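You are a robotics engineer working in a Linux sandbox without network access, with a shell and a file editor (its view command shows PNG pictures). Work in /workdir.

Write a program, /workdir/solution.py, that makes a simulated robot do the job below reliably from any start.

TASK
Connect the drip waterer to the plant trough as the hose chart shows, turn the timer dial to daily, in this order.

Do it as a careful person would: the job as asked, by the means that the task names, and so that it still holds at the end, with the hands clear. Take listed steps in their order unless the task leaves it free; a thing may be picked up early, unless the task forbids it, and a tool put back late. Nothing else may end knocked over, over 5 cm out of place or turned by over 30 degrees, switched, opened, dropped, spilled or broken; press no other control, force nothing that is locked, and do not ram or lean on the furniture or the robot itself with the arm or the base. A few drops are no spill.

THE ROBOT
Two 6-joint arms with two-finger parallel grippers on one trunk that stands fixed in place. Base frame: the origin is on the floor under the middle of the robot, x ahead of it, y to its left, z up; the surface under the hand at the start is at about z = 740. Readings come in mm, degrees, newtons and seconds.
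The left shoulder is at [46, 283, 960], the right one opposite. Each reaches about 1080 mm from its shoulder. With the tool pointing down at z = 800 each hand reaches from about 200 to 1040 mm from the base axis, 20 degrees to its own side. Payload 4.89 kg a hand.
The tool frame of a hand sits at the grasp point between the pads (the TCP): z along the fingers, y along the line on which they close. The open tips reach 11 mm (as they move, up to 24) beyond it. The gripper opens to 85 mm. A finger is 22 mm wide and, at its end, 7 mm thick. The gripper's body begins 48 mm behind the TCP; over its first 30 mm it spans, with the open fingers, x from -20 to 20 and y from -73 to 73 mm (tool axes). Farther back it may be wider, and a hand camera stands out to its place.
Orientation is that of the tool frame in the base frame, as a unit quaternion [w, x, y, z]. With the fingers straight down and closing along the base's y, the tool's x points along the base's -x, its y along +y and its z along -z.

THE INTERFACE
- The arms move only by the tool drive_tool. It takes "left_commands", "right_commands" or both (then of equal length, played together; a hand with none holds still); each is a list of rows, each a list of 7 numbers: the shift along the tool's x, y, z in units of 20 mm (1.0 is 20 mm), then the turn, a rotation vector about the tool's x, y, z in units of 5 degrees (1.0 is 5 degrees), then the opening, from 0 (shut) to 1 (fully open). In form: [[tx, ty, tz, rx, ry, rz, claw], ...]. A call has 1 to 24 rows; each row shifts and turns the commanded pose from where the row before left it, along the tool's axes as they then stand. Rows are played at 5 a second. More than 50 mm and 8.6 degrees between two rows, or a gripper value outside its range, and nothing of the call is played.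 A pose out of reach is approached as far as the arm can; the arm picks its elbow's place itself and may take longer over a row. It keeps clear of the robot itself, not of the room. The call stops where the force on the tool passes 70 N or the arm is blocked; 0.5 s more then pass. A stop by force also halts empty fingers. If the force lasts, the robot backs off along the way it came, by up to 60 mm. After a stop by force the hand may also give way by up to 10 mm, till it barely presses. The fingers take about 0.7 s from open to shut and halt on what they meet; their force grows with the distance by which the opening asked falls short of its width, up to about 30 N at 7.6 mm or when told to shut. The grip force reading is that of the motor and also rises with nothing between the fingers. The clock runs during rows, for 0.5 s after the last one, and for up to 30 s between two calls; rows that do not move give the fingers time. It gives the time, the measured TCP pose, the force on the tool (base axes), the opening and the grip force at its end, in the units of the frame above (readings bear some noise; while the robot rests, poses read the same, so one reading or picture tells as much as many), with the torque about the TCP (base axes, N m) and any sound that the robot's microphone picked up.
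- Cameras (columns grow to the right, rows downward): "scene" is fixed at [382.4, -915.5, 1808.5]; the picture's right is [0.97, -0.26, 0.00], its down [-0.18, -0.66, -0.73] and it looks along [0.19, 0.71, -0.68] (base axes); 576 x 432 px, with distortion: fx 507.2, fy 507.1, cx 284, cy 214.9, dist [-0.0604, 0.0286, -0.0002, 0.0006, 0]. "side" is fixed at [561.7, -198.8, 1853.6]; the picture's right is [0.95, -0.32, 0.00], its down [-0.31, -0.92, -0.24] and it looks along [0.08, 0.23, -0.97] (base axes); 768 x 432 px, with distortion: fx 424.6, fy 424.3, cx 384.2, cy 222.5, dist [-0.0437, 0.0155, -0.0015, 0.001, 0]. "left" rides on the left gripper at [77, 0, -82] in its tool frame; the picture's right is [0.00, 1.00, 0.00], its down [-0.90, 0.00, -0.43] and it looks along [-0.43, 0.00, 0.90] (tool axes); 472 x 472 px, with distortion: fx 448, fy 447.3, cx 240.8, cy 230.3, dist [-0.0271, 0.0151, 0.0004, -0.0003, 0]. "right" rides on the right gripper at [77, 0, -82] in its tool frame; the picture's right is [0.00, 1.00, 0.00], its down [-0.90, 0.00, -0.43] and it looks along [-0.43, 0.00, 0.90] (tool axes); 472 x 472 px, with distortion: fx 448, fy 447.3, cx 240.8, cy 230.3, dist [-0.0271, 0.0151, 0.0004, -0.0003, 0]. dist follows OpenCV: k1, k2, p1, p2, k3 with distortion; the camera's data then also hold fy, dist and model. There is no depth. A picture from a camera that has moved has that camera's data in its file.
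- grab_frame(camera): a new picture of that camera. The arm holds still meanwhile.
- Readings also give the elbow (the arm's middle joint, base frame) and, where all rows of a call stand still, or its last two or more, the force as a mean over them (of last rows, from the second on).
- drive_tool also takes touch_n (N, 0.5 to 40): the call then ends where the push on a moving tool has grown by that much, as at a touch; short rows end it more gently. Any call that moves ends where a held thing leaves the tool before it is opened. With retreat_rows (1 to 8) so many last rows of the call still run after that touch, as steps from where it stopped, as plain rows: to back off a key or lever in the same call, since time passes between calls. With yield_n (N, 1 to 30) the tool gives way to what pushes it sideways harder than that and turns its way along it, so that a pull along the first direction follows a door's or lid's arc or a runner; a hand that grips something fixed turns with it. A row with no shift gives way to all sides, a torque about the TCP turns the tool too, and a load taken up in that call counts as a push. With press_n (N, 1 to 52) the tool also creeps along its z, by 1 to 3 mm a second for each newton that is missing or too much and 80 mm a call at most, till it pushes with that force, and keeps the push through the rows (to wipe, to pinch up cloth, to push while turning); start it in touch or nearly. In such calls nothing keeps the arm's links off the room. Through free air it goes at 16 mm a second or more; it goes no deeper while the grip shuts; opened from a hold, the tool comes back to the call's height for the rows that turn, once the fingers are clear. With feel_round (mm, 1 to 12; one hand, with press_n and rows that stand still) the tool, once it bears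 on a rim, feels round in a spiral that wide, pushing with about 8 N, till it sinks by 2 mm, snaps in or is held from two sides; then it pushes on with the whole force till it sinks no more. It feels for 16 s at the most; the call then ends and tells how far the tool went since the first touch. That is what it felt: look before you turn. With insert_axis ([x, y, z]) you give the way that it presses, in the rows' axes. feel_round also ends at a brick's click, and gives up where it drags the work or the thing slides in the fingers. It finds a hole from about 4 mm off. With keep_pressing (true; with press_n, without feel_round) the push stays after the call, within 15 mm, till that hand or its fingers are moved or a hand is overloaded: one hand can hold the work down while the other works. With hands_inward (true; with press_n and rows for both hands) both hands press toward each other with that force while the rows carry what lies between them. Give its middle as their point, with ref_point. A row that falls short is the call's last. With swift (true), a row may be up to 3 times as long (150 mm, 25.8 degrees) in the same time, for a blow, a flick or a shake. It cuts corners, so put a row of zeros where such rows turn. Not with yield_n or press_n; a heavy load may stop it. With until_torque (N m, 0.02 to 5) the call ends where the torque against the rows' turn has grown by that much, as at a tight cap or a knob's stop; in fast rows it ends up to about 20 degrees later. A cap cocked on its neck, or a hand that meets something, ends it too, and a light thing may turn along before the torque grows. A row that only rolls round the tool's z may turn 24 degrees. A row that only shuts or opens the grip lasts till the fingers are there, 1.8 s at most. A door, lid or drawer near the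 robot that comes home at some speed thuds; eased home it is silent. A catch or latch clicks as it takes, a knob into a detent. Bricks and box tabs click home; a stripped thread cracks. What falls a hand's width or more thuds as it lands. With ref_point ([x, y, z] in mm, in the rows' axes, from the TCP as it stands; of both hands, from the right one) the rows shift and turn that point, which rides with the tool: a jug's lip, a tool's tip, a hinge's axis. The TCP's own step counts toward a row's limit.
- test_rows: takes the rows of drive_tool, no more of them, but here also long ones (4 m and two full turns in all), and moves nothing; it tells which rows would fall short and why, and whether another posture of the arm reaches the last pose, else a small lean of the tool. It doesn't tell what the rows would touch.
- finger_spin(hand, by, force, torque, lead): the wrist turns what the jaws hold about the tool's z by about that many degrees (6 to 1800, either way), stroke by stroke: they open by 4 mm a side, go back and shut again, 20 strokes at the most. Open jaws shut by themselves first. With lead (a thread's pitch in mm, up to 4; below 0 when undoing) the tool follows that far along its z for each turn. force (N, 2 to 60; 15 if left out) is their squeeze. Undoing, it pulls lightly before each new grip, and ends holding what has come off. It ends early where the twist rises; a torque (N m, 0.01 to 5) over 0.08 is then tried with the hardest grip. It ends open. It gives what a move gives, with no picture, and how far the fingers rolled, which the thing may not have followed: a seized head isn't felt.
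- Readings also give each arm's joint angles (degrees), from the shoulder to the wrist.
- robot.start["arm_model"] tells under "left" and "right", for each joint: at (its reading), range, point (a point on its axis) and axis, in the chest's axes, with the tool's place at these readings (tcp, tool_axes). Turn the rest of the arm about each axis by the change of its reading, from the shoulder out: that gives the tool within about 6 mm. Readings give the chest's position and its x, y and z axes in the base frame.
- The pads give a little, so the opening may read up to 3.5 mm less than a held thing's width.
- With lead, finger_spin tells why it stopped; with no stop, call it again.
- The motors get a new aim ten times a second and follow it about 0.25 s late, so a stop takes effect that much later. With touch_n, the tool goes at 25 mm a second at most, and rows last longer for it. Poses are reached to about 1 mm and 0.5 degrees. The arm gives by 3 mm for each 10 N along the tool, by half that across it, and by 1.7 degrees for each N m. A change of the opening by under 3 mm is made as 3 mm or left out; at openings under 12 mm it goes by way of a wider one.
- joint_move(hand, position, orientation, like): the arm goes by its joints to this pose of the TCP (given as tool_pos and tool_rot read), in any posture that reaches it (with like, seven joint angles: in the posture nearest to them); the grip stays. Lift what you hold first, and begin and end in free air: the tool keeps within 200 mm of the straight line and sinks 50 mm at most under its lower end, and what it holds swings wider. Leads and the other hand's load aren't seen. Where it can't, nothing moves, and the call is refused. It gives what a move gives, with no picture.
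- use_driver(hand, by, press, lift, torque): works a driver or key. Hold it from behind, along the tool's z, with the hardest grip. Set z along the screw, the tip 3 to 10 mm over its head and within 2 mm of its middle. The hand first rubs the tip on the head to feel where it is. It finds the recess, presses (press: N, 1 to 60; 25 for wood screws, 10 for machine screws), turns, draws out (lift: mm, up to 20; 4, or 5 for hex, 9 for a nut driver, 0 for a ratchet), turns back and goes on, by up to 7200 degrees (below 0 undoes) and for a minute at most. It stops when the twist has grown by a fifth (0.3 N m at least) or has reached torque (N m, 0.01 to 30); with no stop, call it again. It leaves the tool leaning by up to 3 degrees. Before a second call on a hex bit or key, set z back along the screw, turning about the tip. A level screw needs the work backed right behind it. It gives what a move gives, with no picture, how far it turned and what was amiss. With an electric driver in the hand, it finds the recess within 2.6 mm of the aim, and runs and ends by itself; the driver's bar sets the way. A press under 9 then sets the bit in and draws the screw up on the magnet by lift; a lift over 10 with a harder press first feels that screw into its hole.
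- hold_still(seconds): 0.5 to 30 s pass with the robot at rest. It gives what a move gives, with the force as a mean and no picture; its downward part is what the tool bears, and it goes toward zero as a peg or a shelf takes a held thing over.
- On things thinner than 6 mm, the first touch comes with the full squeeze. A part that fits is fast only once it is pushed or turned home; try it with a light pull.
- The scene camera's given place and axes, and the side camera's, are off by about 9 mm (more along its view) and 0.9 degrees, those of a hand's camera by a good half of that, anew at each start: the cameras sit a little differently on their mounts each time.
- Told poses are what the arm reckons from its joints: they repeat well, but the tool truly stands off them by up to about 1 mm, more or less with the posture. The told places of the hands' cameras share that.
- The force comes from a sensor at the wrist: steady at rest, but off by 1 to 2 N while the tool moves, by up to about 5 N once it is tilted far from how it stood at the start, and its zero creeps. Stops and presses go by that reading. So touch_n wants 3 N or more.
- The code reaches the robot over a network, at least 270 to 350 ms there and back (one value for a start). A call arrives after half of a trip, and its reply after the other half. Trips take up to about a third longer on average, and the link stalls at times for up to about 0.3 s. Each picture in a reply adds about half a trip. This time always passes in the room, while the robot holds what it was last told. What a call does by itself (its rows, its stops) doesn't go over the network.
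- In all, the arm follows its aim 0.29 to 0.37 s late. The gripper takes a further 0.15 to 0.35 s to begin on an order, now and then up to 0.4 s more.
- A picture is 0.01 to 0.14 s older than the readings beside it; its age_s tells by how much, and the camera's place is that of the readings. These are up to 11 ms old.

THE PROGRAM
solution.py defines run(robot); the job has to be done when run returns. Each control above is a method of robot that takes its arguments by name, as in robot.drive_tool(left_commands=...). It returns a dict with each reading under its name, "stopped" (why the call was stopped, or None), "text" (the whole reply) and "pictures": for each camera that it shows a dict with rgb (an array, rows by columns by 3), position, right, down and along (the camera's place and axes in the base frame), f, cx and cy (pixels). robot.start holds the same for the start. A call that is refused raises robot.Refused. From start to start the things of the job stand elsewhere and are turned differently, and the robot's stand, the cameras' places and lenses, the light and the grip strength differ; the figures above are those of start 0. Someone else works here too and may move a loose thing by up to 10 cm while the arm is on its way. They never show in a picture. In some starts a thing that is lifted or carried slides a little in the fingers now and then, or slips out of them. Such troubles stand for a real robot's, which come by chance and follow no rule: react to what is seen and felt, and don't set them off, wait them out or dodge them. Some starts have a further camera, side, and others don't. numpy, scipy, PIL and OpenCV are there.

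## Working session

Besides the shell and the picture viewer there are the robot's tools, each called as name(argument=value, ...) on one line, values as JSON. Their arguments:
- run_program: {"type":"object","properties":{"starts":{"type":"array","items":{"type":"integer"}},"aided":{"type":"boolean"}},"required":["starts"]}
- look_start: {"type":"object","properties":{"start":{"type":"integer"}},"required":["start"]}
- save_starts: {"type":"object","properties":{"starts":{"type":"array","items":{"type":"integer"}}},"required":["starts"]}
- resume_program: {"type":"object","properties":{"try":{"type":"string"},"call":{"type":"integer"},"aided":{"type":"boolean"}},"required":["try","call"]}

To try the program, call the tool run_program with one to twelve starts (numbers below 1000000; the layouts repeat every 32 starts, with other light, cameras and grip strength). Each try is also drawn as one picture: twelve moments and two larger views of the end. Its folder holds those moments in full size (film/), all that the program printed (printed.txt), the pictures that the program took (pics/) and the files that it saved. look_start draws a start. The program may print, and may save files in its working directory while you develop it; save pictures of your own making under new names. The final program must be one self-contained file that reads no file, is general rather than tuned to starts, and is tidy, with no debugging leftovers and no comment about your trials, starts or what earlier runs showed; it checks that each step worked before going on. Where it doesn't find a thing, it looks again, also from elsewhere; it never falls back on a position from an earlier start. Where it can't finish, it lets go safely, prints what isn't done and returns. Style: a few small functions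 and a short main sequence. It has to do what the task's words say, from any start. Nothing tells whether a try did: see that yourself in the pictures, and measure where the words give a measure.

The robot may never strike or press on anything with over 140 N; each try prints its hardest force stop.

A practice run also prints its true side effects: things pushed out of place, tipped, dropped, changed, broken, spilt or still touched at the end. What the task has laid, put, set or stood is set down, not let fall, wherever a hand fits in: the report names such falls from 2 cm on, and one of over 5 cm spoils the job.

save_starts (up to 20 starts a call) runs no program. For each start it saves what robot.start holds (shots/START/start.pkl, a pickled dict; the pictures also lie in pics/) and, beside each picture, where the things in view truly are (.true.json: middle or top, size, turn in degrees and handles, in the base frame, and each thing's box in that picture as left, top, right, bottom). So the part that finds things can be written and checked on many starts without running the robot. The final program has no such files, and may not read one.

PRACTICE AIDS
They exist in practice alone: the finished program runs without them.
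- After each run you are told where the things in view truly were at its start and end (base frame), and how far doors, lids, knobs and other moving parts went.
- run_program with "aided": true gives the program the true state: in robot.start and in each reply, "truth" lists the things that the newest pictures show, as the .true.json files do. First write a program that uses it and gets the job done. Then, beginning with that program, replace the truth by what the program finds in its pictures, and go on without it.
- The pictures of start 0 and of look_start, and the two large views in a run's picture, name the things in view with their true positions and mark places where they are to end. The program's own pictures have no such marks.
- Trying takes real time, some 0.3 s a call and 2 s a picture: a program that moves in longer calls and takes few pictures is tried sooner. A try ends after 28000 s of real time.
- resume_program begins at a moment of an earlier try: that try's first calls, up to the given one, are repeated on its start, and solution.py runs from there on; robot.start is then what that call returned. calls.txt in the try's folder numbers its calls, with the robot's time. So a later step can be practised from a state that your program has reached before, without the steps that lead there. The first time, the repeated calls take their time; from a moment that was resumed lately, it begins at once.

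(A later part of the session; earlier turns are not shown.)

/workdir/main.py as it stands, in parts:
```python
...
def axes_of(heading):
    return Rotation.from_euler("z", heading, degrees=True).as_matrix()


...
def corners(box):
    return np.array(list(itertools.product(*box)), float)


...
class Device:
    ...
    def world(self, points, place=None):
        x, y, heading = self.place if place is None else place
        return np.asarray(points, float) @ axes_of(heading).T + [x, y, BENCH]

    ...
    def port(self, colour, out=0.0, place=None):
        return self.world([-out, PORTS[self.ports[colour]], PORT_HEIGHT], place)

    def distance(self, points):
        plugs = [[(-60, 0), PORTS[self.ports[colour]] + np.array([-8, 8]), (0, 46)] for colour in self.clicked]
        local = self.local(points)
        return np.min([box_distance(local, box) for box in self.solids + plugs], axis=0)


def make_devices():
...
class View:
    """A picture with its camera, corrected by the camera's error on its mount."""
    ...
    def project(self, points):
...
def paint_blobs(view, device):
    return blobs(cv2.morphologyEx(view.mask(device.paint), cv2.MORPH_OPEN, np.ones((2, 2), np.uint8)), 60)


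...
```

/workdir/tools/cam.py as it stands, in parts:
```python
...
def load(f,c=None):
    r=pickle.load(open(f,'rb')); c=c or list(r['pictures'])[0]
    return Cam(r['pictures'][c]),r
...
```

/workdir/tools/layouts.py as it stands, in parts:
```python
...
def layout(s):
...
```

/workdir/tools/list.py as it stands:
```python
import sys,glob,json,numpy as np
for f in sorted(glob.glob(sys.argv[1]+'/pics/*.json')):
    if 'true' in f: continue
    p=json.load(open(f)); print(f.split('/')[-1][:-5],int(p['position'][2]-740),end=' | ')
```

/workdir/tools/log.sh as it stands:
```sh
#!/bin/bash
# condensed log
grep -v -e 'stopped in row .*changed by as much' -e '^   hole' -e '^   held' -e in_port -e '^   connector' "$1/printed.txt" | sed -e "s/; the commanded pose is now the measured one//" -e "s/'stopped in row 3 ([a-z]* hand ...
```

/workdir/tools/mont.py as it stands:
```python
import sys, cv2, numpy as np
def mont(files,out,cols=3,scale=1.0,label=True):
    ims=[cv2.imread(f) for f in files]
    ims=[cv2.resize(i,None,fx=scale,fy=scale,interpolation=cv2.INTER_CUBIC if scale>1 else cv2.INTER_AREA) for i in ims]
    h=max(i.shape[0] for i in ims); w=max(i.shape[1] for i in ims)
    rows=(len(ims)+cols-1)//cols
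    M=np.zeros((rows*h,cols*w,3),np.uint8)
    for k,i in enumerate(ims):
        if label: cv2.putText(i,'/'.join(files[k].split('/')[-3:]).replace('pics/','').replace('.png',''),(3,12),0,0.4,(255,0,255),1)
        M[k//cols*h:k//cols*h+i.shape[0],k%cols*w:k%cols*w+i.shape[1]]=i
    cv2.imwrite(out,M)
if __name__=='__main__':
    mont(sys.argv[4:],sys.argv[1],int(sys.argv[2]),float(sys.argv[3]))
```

```bash
cd /workdir; grep -h PUSH runs/014_*/printed.txt | awk '{print $4,$5,$9,$10}' | sort | uniq -c | sort -k2,3 | awk '{printf "%s ", $0; print ""}' | grep -v snap; grep -h PUSH runs/014_*/printed.txt | wc -l; for s in 8 26 12; do echo == $s; tools/log.sh runs/014_start$s 200 | grep -v -e locate -e 'close look' -e pinch | head -32; done
```

```text
24
== 8
   test left [ 547. -314.  925.   59.   15.] left hand would fall short: row 2, 3 (row 2: joint 3 at its end (1 is at the shoulder); short by 24.0 mm and 7.0 degrees; no clear posture reaches the last
CALIB left [   0.6    -2.85    1.83   -0.16   -0.05   -0.06  587.12 -233.12   28.98] was [ 583.5 -230.    29. ] 6 rms 0.05
CALIB right [  -1.28    1.66   -2.65    0.1     0.29    0.17  518.94 -505.32    4.51] was [ 517.4 -501.6    4.5] 12 rms 0.18
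SURVEY waterer set() 51.4
   plan blue right [ 442. -169.  743.  106.   15.] room 17.6 gap 29.2
SURVEY waterer set() 106.9
   plan blue right [ 440. -169.  743.  104.   15.] room 19.3 gap 31.9
SURVEY waterer set() 162.9
   plan yellow right [515. -17. 743.  83.  15.] room 100.0 gap 19.8
   PUSH yellow waterer 0 19 tilt 15.3 went 15.5 snap [15.5 -0.5 -0. ] [-13.3  -8.    2.6]
SURVEY waterer {'yellow'} 223.7
   plan blue right [ 441. -176.  743.   88.   15.] room 35.7 gap 8.1
SURVEY waterer {'yellow'} 279.8
   plan blue right [ 439. -176.  743.   90.   15.] room 51.8 gap 8.2
SURVEY waterer {'yellow'} 335.2
   plan blue right [ 438. -176.  743.   89.   15.] room 52.8 gap 9.0
SURVEY waterer {'yellow'} 390.2
   plan red right [334. -84. 743.  88.  15.] room 96.5 gap 132.3
   PUSH red waterer 0 19 tilt 14.1 went 15.9 snap [15.9  0.1 -0.1] [-13.1  -8.7   3.4]
SURVEY waterer {'red', 'yellow'} 447.6
   plan blue right [ 437. -174.  743.   89.   15.] room 55.0 gap 9.9
SURVEY waterer {'red', 'yellow'} 498.9
   plan blue right [ 435. -173.  743.   90.   15.] room 56.8 gap 11.1
SURVEY waterer {'red', 'yellow'} 552.7
   plan blue right [ 433. -172.  743.   88.   15.] room 57.7 gap 13.5
SURVEY waterer {'red', 'yellow'} 606.5
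   plan blue right [ 432. -172.  743.   88.   15.] room 58.8 gap 14.7
SURVEY waterer {'red', 'yellow'} 660.1
   plan blue right [ 429. -171.  743.   82.   15.] room 60.0 gap 20.4
SURVEY waterer {'red', 'yellow'} 714.0
   plan blue right [ 428. -170.  743.   81.   15.] room 60.8 gap 22.5
SURVEY waterer {'red', 'yellow'} 766.7
== 26
   test left [ 371. -302. 1000.    1.    5.] left hand would fall short: row 2, 3 (row 2: the arm would meet the other arm; short by 64.0 mm and 1.0 degrees; no clear posture reaches the last pose fro
CALIB left [  -2.96    2.73   -7.93    0.22    0.22    0.16  494.52 -290.94    1.02] was [ 496.6 -288.4    1.1] 9 rms 0.07
CALIB right [  -0.4     1.4    -3.46   -0.14    0.18    0.09  536.01 -558.74   -8.05] was [ 535.9 -555.3   -8.2] 12 rms 0.14
SURVEY waterer set() 56.5
   plan yellow right [ 432. -254.  743.   85.   15.] room 5.5 gap -4.5
   SHIFT yellow right Way(grasp=array([ 430.84, -291.08,  744.65,   62.26,   25.  ]), along=40, skew=-25, opening=np.float64(27.32038716076992), high=False) [ 368. -301.  745.   87.   25.] end [ 432. 
   close hose [ 0.6 -1.2  0.   0.   0. ] 1.0 14.4 16.8
SURVEY waterer set() 106.5
       109.2 right [ 309.1 -436.2  996.9   39.    17.5] [0.1 0.9 0.1] ["right hand out of reach, approached as far as the arm can: row 9 (row 9: the arm would meet the robot's body; short by 21.0 mm a
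Trying again: the right hand fell short.
SURVEY waterer set() 111.5
       112.8 right [ 309.1 -436.9  997.8   38.6   17.5] [ 0.   0.8 -0.1] ["right hand out of reach, approached as far as the arm can: row 2 (row 2: the arm would meet the robot's body; short by 21.0 m
Trying again: the right hand fell short.
SURVEY waterer set() 115.0
       116.3 right [ 309.1 -436.9  997.7   38.6   17.5] [0. 1. 0.] ["right hand out of reach, approached as far as the arm can: row 2 (row 2: the arm would meet the robot's body; short by 22.0 mm and 
Trying again: the right hand fell short.
SURVEY waterer set() 118.6
       120.0 right [ 308.4 -438.2  997.7   37.9   17.2] [-0.3  0.1 -0.2] ["right hand out of reach, approached as far as the arm can: row 2 (row 2: the arm would meet the robot's body; short by 21.0 m
Trying again: the right hand fell short.
SURVEY waterer set() 122.2
       123.5 right [ 308.3 -438.2  997.7   37.9   17.2] [-0.7  0.1  0.2] ["right hand out of reach, approached as far as the arm can: row 2 (row 2: the arm would meet the robot's body; short by 22.0 m
Trying again: the right hand fell short.
SURVEY waterer set() 125.7
       127.0 right [ 308.3 -438.2  997.7   37.9   17.2] [-0.3  0.4  0.1] ["right hand out of reach, approached as far as the arm can: row 2 (row 2: the arm would meet the robot's body; short by 22.0 m
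Trying again: the right hand fell short.
SURVEY waterer set() 129.3
       130.6 right [ 308.3 -438.2  997.7   37.9   17.2] [-0.4  0.6 -0.2] ["right hand out of reach, approached as far as the arm can: row 2 (row 2: the arm would meet the robot's body; short by 22.0 m
Trying again: the right hand fell short.
SURVEY waterer set() 132.9
       134.2 right [ 308.3 -438.2  997.7   37.9   17.2] [-0.2  0.3  0.2] ["right hand out of reach, approached as far as the arm can: row 2 (row 2: the arm would meet the robot's body; short by 22.0 m
Trying again: the right hand fell short.
SURVEY waterer set() 136.5
== 12
   test left [ 369. -237. 1000.    5.    5.] left hand would fall short: row 2, 3 (row 2: the arm would meet the other arm; short by 18.0 mm and 0.0 degrees; no clear posture reaches the last pose fro
CALIB left [   1.06    5.1     2.23   -0.02   -0.4    -0.14  499.18 -213.63    4.9 ] was [ 493.9 -216.3    5.1] 9 rms 0.045
CALIB right [   1.5    -1.55   11.7    -0.55   -0.25    0.1   507.71 -512.02    1.99] was [ 513.3 -509.9    1.9] 10 rms 0.075
SURVEY waterer set() 64.1
   plan blue right [ 429. -107.  743.   94.   15.] room 4.8 gap -8.0
   SHIFT blue left Way(grasp=array([ 429.1 , -103.39,  744.65,  -85.77,   25.  ]), along=0, skew=0, opening=np.float64(25.0), high=False) [ 285. -107.  745. -101.   25.] end [ 429. -103.   94.]
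   close hose [ 0.4 -1.   0.   0.   0. ] -2.0 5.5 21.0
SURVEY waterer set() 114.9
   plan red left [ 337. -132.  743.   88.   15.] room 20.5 gap 87.7
   PUSH red waterer 0 19 tilt 14.3 went 15.4 snap [15.4  0.5  0.2] [-14.8   3.5   4.1]
SURVEY waterer {'red'} 164.9
   plan yellow right [405. -39. 743.  82.  15.] room 93.4 gap 34.6
   PUSH yellow waterer 0 19 tilt 14.5 went 14.9 snap [14.9  0.8 -0.5] [-14.9   0.1   1.8]
SURVEY waterer {'red', 'yellow'} 222.9
   plan blue left [ 253. -115.  743.  110.   15.] room 100.0 gap 114.3
   PUSH blue waterer 0 19 tilt 15.3 went 16.3 snap [16.3 -0.7 -0.1] [-12.8   2.2   0.7]
SURVEY waterer {'blue', 'red', 'yellow'} 287.5
SURVEY trough set() 293.0
   plan yellow right [ 476. -597.  743.  -46.   15.] room -10.9 gap -10.3
Trying again: the yellow hose can't be taken anywhere.
SURVEY trough set() 305.6
   plan blue right [ 474. -662.  743.  -77.   15.] room 34.0 gap -19.4
Trying again: the blue hose can't be taken anywhere.
SURVEY trough set() 311.0
   plan yellow right [ 476. -597.  743.  -46.   15.] room -10.5 gap -10.4
Trying again: the yellow hose can't be taken anywhere.
SURVEY trough set() 316.2
   plan blue right [ 474. -662.  743.  -77.   15.] room 33.9 gap -19.4
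Trying again: the blue hose can't be taken anywhere.
SURVEY trough set() 321.7
   plan yellow right [ 476. -597.  743.  -47.   15.] room -11.1 gap -10.9
Trying again: the yellow hose can't be taken anywhere.
```

```bash
cd /workdir && for s in 8 12 26; do python3 tools/list.py runs/014_start$s | cut -c1-900; echo; done
```

```text
000_left 529 | 000_right 543 | 000_scene 1127 | 000_side 1462 | 005_right 458 | 008_right 456 | 014_left 356 | 018_left 267 | 023_right 356 | 027_right 265 | 030_right 266 | 036_right 151 | 039_right 458 | 043_right 458 | 049_right 143 | 067_right 458 | 070_right 457 | 076_right 145 | 093_right 458 | 097_right 459 | 103_right 143 | 111_right 132 | 114_right 114 | 123_right 459 | 126_right 458 | 131_right 144 | 147_right 458 | 150_right 458 | 155_right 143 | 170_right 458 | 173_right 458 | 178_right 144 | 193_right 458 | 196_right 458 | 200_right 144 | 208_right 132 | 210_right 116 | 218_right 458 | 223_right 143 | 237_right 458 | 242_right 143 | 256_right 458 | 260_right 143 | 275_right 458 | 279_right 143 | 293_right 458 | 298_right 144 | 312_right 458 | 316_right 143 | 330_right 458 | 334_right 143 | 348_right 458 | 352_right 144 | 366_right 458 | 370_right 142 | 384_right 457 | 389_ri

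000_left 509 | 000_right 496 | 000_scene 895 | 000_side 1124 | 005_left 459 | 010_right 458 | 017_left 264 | 020_left 267 | 026_left 153 | 031_right 356 | 035_right 264 | 038_right 265 | 044_right 151 | 049_left 455 | 056_left 128 | 072_left 459 | 077_left 144 | 084_left 133 | 087_left 117 | 095_left 459 | 100_left 460 | 107_right 144 | 114_right 133 | 116_right 115 | 126_left 458 | 130_left 459 | 135_left 145 | 143_left 133 | 145_left 117 | 154_left 460 | 159_right 458 | 164_right 458 | 169_right 458 | 175_right 458 | 180_right 458 | 185_right 457 | 191_right 458 | 195_right 142 | 204_right 133 | 206_right 114 | 213_right 458 | 219_right 458 | 224_right 458 | 229_right 458 | 234_right 459 | 240_right 458 | 245_right 458 | 250_right 458 | 255_right 458 | 261_right 457 | 266_right 459 | 271_right 458 | 276_right 458 | 281_right 458 | 287_right 458 | 292_right 458 | 297_right 458 | 

000_left 580 | 000_right 475 | 000_scene 906 | 000_side 1172 | 005_right 458 | 008_right 456 | 015_left 263 | 018_left 267 | 024_left 154 | 029_right 357 | 033_right 265 | 036_right 265 | 042_right 152 | 047_left 455 | 055_right 128 | 
```

```bash
cd /workdir && python3 tools/mont.py view/a.png 4 1.0 runs/014_start8/pics/039_right.png runs/014_start8/pics/067_right.png runs/014_start8/pics/218_right.png runs/014_start8/film/03*.png runs/014_start12/pics/049_left.png runs/014_start12/pics/072_left.png runs/014_start12/pics/159_right.png runs/014_start26/film/10*.png; grep -v -e in_port -e '^   connector' -e hole runs/014_start8/printed.txt | sed -n 5,22p | cut -c1-250; sed -n 36,56p runs/014_start8/calls.txt | tr '\n' ';'
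```

```text
CALIB right [  -1.28    1.66   -2.65    0.1     0.29    0.17  518.94 -505.32    4.51] was [ 517.4 -501.6    4.5] 12 rms 0.18
SURVEY waterer set() 51.4
   locate waterer [ 585.1 -233.4   29.2   -1.8] moved [-2.  -0.3  0.2] 1.0 517
   plan blue right [ 442. -169.  743.  106.   15.] room 17.6 gap 29.2
   close look [ 0.3 -0.3  0.  -0.1  0. ] room 16.5
   pinch: touched -0.4
   held width 14.8
Trying again: stopped in row 20 (right hand): the force on the tool changed by as much as was asked; the commanded pose now lies on the row's line, as far along as the tool got.
SURVEY waterer set() 106.9
   locate waterer [ 585.2 -233.6   29.2   -1.8] moved [ 0.1 -0.2 -0. ] 1.0 522
   plan blue right [ 440. -169.  743.  104.   15.] room 19.3 gap 31.9
   close look [ 0.1 -0.4  0.  -0.   0. ] room 18.1
   pinch: touched -0.2
   held width 14.8
Trying again: stopped in row 20 (right hand): the force on the tool changed by as much as was asked; the commanded pose now lies on the row's line, as far along as the tool got.
SURVEY waterer set() 162.9
   locate waterer [ 585.2 -233.5   29.2   -1.6] moved [-0.1  0.2  0. ] 1.0 519
   plan yellow right [515. -17. 743.  83.  15.] room 100.0 gap 19.8
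36 62.3 s test_rows;37 64.8 s drive_tool;38 70.8 s drive_tool;39 71.2 s grab_frame;40 73.1 s drive_tool;41 76.2 s drive_tool;42 77.4 s drive_tool;43 79.2 s drive_tool;44 88.7 s drive_tool;45 90.0 s drive_tool;46 97.8 s drive_tool;47 102.4 s drive_tool;48 104.2 s drive_tool;49 106.9 s drive_tool;50 107.2 s test_rows;51 112.1 s drive_tool;52 112.5 s grab_frame;53 113.1 s test_rows;54 117.0 s drive_tool;55 117.4 s grab_frame;56 118.0 s test_rows;
```

View /workdir/view/a.png

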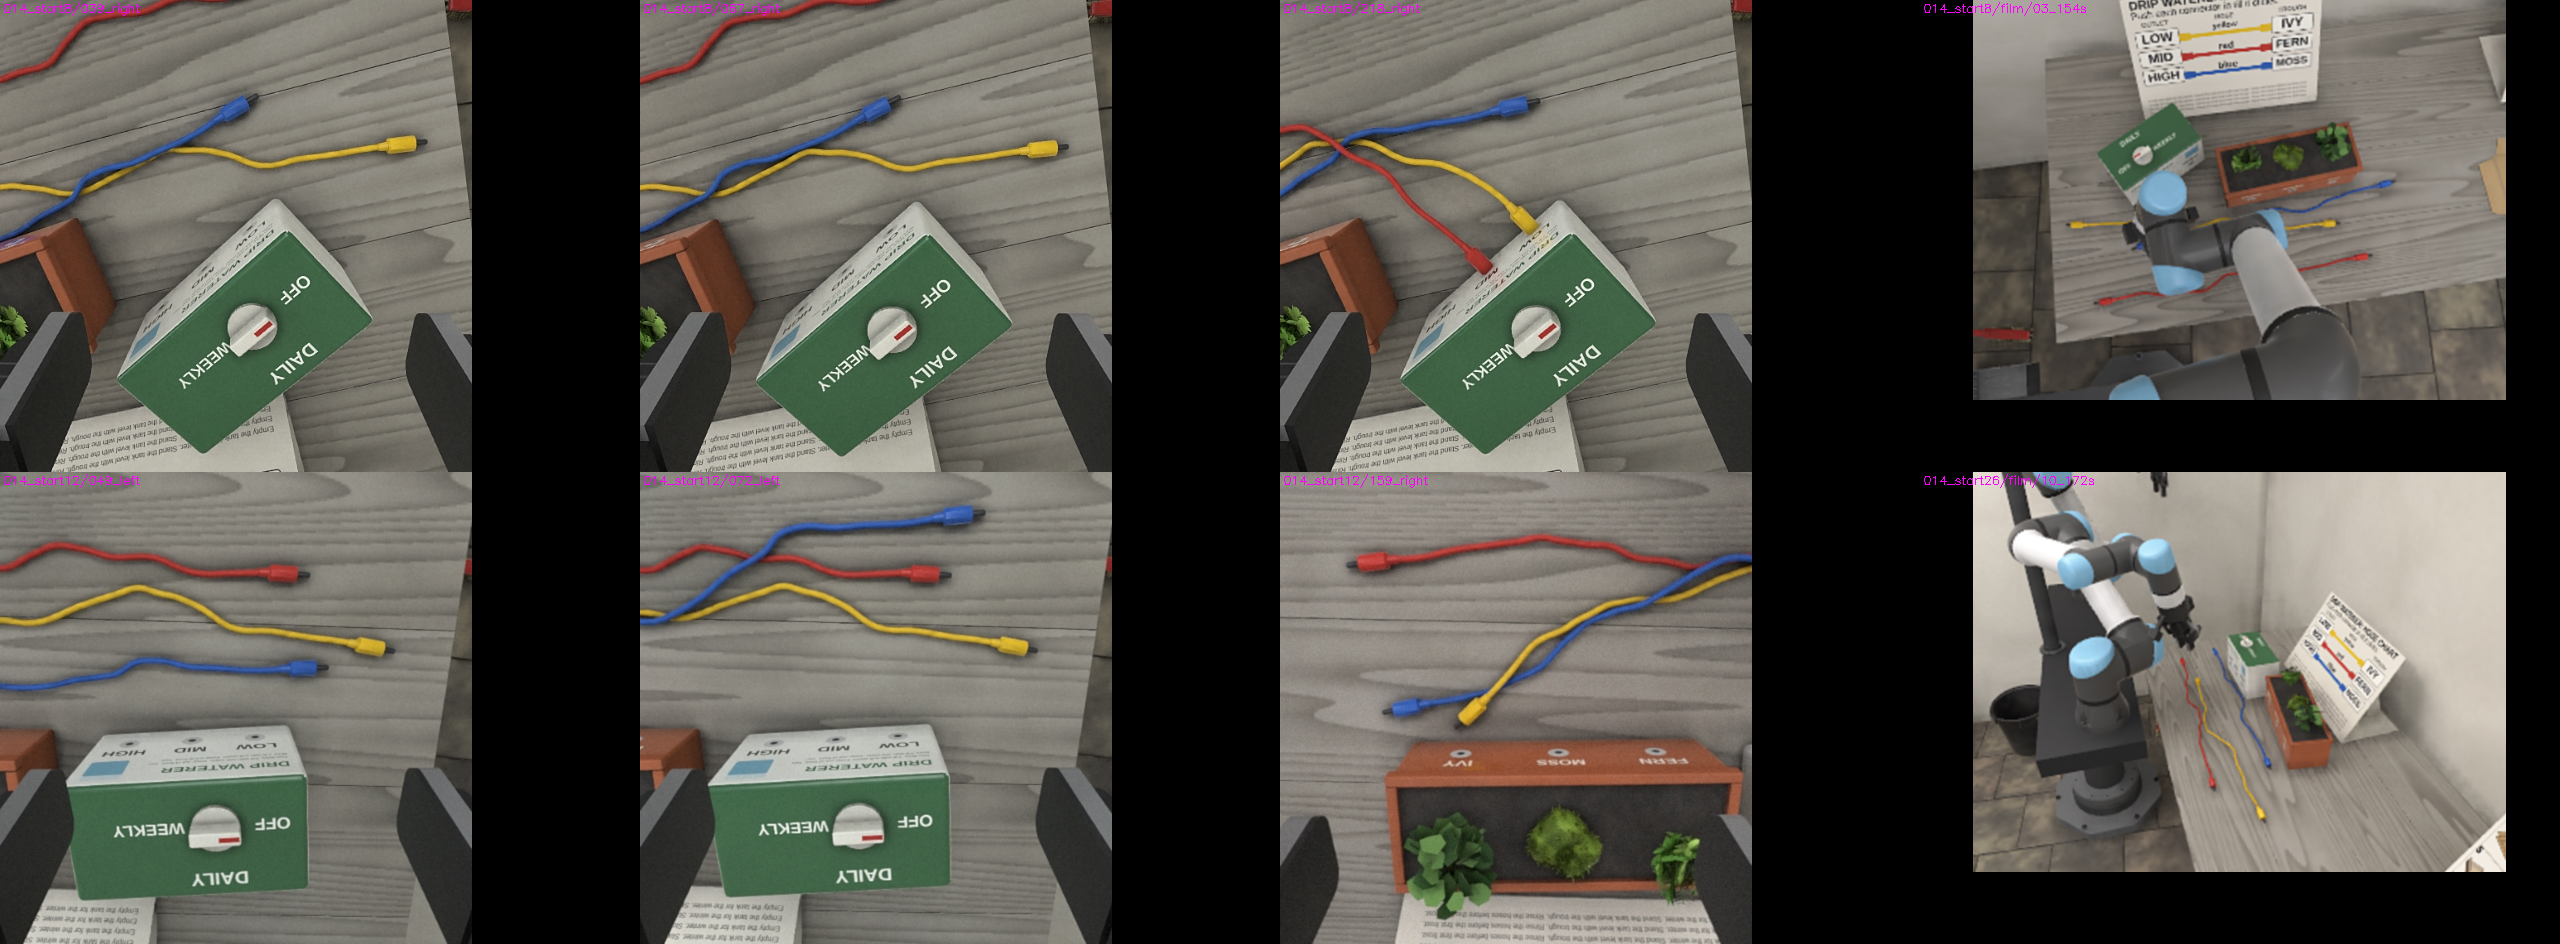

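```bash
cd /workdir && cat tools/layouts.py | head -40; cat > /tmp/sq.py <<'E'
import sys,glob,json; sys.path[:0]=['.','tools']
from main import *
def shell(pad):
    profiles = [[(11, pad + 7, 0), (11, pad + 14, -7), (11, pad + 14, -36), (15, pad + 31, -44), (12, 60+pad/2, -92),
                 (12, 60+pad/2, -104), (27, 30, -126), (27, 30, -230)],
                [(11, pad, 0), (18, 20, -62), (20, 20, -104), (38, 0, -126), (38, 0, -230)]]
    sh = [np.linspace(a, b, 12) * [x, y, 1] for line in profiles for a, b in zip(line, line[1:]) for x in (1, -1) for y in (1, -1)]
    return np.vstack(sh + [corners([(-56, -44), (-16, 16), (-150, -108)]), corners([(66, 88, 100), (-17, 17), (-140, -110)])])
S=shell(12.5)
for s in range(32):
    T={}
    for f in glob.glob(f'shots/{s}/pics/*.true.json'):
        j=json.load(open(f)); 
        for t in (j if isinstance(j,list) else j.get('things',[])): T[t['name']]=t
    devs=w,t=make_devices()
    try:
        for d,n,dep in ((w,'drip waterer',55),(t,'plant trough',58)):
            e=T[n]; h=[v for k,v in e.items() if 'turn' in k][0]+90; m=np.array(e['middle'][:2]); d.place=np.r_[m-dep*axes_of(h)[:2,0],h]
    except KeyError: print(s,'missing',list(T)); continue
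    out=[]
    for d,o,c,sg in ((w,t,'blue',1),(t,w,'red',-1)):
        r=[]
        for roll in (0,20,35):
            R=Rotation.from_euler('ZXY',[d.place[2],-sg*roll,165],degrees=True).as_matrix()
            r.append([int(o.distance(S@R.T+d.port(c,x)-[0,0,3.5]).min()) for x in (17,46,90)])
        out.append(r)
    if min(min(r[0]) for r in out)<25: print(s,round(w.place[2]-t.place[2]),out)
E
python3 /tmp/sq.py
```

```text
import sys,glob,json,pickle,io,contextlib; sys.path.insert(0,'.')
from main import *
np.set_printoptions(precision=0,suppress=True,linewidth=200)
def layout(s):
    d=pickle.load(open(f'shots/{s}/start.pkl','rb')); T={}
    for f in glob.glob(f'shots/{s}/pics/*.true.json'):
        for t in json.load(open(f))['things']: T[(t['name'],tuple(t['centre']))]=t
    devs=make_devices()
    for x,n in zip(devs,('drip waterer','plant trough')):
        t=[v for k,v in T.items() if k[0]==n]
        if t:
            h=t[0]['yaw']+90; x.place=np.r_[np.array(t[0]['centre'][:2])-55*axes_of(h)[:2,0],h]
    if devs[1].place is None:
        V=[View(p) for k,p in d['pictures'].items() if k!='side']
        a,b=[likely_spots(V,x)[0] for x in devs]; hd=wrap(bearing(a-b)+90,bearing(a+b),180.)
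        devs[1].place=np.r_[b-55*axes_of(hd)[:2,0],hd]
        with contextlib.redirect_stdout(io.StringIO()):
            any(locate_device(View(d['pictures'][k],opening=o),devs[1]) for k,o in (('right',85),('scene',None),('left',85)))
    if devs[0].place is None:
        dial=np.array([k[1] for k in T if k[0]=='timer dial'][0][:2]); devs[0].place=np.r_[dial-axes_of(devs[1].place[2])[:2,:2]@DIAL[:2],devs[1].place[2]]
        with contextlib.redirect_stdout(io.StringIO()):
            locate_device(View(d['pictures']['left'],opening=85),devs[0]) or locate_device(View(d['pictures']['right'],opening=85),devs[0])
        h=devs[0].place[2]; devs[0].place[:2]=dial-axes_of(h)[:2,:2]@DIAL[:2]
    H={}
    for c in CHART:
        h=[t for k,t in T.items() if k[0]==c+' hose']
        if h: H[c]=np.array(h[0]['corners'][:2])
    return d,devs,H
if __name__=='__main__':
  for s in range(32):
    d,devs,H=layout(s); line=f"{s:2d} rel {devs[0].place[2]-devs[1].place[2]:4.0f} gapW {devs[1].local(devs[0].world([0,0,0]))[:2]} LOW-IVY {np.linalg.norm(devs[0].port('yellow',37)-devs[1].port('yellow',37)):.0f}"
    for x in devs:
        line+=' |'
        for c,(a,b) in H.items():
            if np.linalg.norm(a[:2]-devs[0].place[:2])>np.linalg.norm(b[:2]-devs[0].place[:2]): a,b=b,a
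            if x is devs[1]: a,b=b,a
            u=(a-b)/np.linalg.norm(a-b); e=np.r_[(a+22*u)[:2],bearing(u)]
            gap=max(clearance(connector_grasp(e,t,x.place[2]),devs) for t in (15,25))
            o=np.vstack([np.linspace(p+(p-q)*.07,q+(q-p)*.07,200) for k,(p,q) in H.items() if k!=c])
            room=finger_room(connector_grasp(e,15,0),o)-3
0 missing ['yellow hose', 'yellow connector', 'red hose', 'red connector', 'blue hose', 'blue connector', 'timer dial', 'plant trough']Traceback (most recent call last):
  File "/tmp/sq.py", line 18, in <module>
    e=T[n]; h=[v for k,v in e.items() if 'turn' in k][0]+90; m=np.array(e['middle'][:2]); d.place=np.r_[m-dep*axes_of(h)[:2,0],h]
              ~~~~~~~~~~~~~~~~~~~~~~~~~~~~~~~~~~~~~~~^^^
IndexError: list index out of range
```

```bash
cd /workdir && python3 - <<'E'
s=open('/tmp/sq.py').read()
a=s.index("    T={}"); b=s.index("    out=[]")
s=s[:a]+"    _,devs,H=layout(s); w,t=devs\n"+s[b:]
s=s.replace("from main import *","from main import *; from layouts import layout")
open('/tmp/sq.py','w').write(s)
E
python3 /tmp/sq.py
```

```text
0 -4 [[[19, 30, 66], [48, 52, 75], [55, 59, 78]], [[62, 86, 122], [80, 96, 130], [85, 100, 133]]]
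1 14 [[[-2, 0, 21], [30, 28, 35], [45, 38, 41]], [[88, 113, 147], [98, 120, 158], [102, 123, 159]]]
2 8 [[[12, 25, 63], [39, 42, 69], [44, 49, 72]], [[52, 76, 112], [70, 87, 120], [76, 91, 123]]]
3 7 [[[14, 24, 56], [46, 49, 67], [56, 58, 72]], [[69, 93, 129], [87, 104, 137], [92, 108, 140]]]
5 -4 [[[27, 53, 95], [40, 58, 97], [45, 62, 98]], [[22, 46, 84], [51, 63, 91], [62, 68, 94]]]
6 31 [[[10, 35, 72], [26, 42, 79], [33, 46, 81]], [[23, 47, 84], [46, 59, 91], [55, 64, 94]]]
7 -2 [[[86, 114, 154], [88, 115, 158], [89, 116, 158]], [[7, 8, 25], [41, 42, 50], [54, 54, 58]]]
8 0 [[[-3, -3, 16], [30, 31, 36], [40, 40, 43]], [[94, 116, 154], [101, 126, 166], [104, 128, 167]]]
9 13 [[[6, 15, 52], [36, 39, 60], [46, 48, 64]], [[63, 87, 122], [80, 97, 131], [85, 101, 133]]]
10 4 [[[17, 28, 63], [47, 50, 72], [54, 58, 76]], [[62, 86, 122], [81, 97, 130], [87, 101, 133]]]
11 13 [[[47, 74, 116], [56, 78, 117], [60, 80, 118]], [[11, 23, 60], [47, 50, 71], [57, 60, 75]]]
14 4 [[[19, 44, 85], [40, 54, 88], [48, 58, 90]], [[33, 57, 95], [60, 72, 102], [68, 77, 105]]]
15 25 [[[50, 76, 116], [60, 81, 119], [65, 84, 121]], [[13, 18, 54], [44, 47, 66], [57, 58, 70]]]
16 24 [[[2, 10, 50], [26, 29, 54], [35, 37, 58]], [[56, 80, 115], [73, 90, 124], [78, 94, 126]]]
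18 -4 [[[4, 16, 46], [39, 43, 57], [48, 50, 62]], [[74, 99, 133], [84, 105, 143], [88, 109, 145]]]
19 0 [[[7, 28, 69], [33, 41, 72], [41, 46, 75]], [[44, 69, 104], [62, 78, 113], [67, 82, 115]]]
20 11 [[[6, 30, 72], [29, 40, 74], [38, 45, 76]], [[37, 61, 97], [56, 71, 105], [63, 76, 107]]]
21 23 [[[21, 42, 81], [45, 56, 86], [54, 61, 89]], [[33, 56, 93], [65, 75, 102], [75, 81, 105]]]
22 36 [[[15, 24, 60], [40, 43, 69], [46, 50, 72]], [[44, 67, 103], [73, 85, 113], [81, 90, 117]]]
25 6 [[[-16, -5, 16], [14, 14, 23], [27, 24, 28]], [[82, 104, 143], [89, 114, 155], [92, 116, 156]]]
26 9 [[[70, 97, 138], [72, 98, 140], [74, 100, 141]], [[1, 0, 34], [35, 37, 48], [51, 47, 54]]]
27 18 [[[21, 24, 46], [50, 52, 62], [63, 58, 67]], [[80, 104, 141], [101, 117, 149], [106, 121, 152]]]
28 26 [[[-10, -2, 24], [14, 15, 29], [29, 19, 33]], [[73, 98, 132], [83, 105, 143], [88, 108, 145]]]
29 35 [[[-14, -29, -17], [14, -2, -7], [32, 16, -5]], [[120, 143, 178], [128, 152, 188], [131, 155, 191]]]
30 11 [[[5, 24, 65], [31, 37, 68], [37, 42, 70]], [[44, 69, 104], [62, 78, 113], [68, 82, 115]]]
31 6 [[[61, 88, 130], [70, 92, 132], [73, 95, 133]], [[20, 22, 56], [53, 57, 72], [68, 67, 77]]]
```

```bash
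cd /workdir && python3 - <<'E'
import sys; sys.path[:0]=['.','tools']
from layouts import *
ims=[]
for s in (29,25,28,1,26,7,16,22):
    d,devs,H=layout(s); best=None
    for k in ('side','scene','left','right'):
        if k not in d['pictures']: continue
        v=View(d['pictures'][k]); n=sum(len(b) for x in devs for b in paint_blobs(v,x)[:1])*(1 if k in('side','scene') else .3)*(2 if k=='side' else 1)
        if best is None or n>best[0]: best=(n,v)
    v=best[1]; im=v.picture['rgb'][...,::-1].copy(); c=v.project(devs[0].world([0,-100,40])).astype(int)
    K=3; im=cv2.resize(im,None,fx=K,fy=K,interpolation=cv2.INTER_CUBIC)
    for x in devs: cv2.polylines(im,[cv2.convexHull(np.round(K*v.project(x.world(corners(x.painted[-1])))).astype(np.int32))],True,(255,255,0),1)
    im=cv2.getRectSubPix(im,(480,420),(float(c[0]*K),float(c[1]*K))); cv2.putText(im,str(s),(5,25),0,.9,(255,0,255),2); ims.append(im)
    print(s,devs[0].place,devs[1].place)
cv2.imwrite('view/a.png',np.vstack([np.hstack(ims[:4]),np.hstack(ims[4:])]))
E
```

```text
29 [ 534. -175.   31.] [ 475. -444.   -4.]
25 [ 563. -235.    5.] [ 503. -498.   -1.]
28 [616. 144.  62.] [771. -76.  36.]
1 [573. 258.  63.] [764.  44.  49.]
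26 [ 495. -291.    1.] [ 535. -559.   -8.]
7 [667. 292.  40.] [902. 139.  42.]
16 [683. 127.  19.] [ 676. -147.   -5.]
22 [607. 157.  68.] [799. -46.  32.]
```

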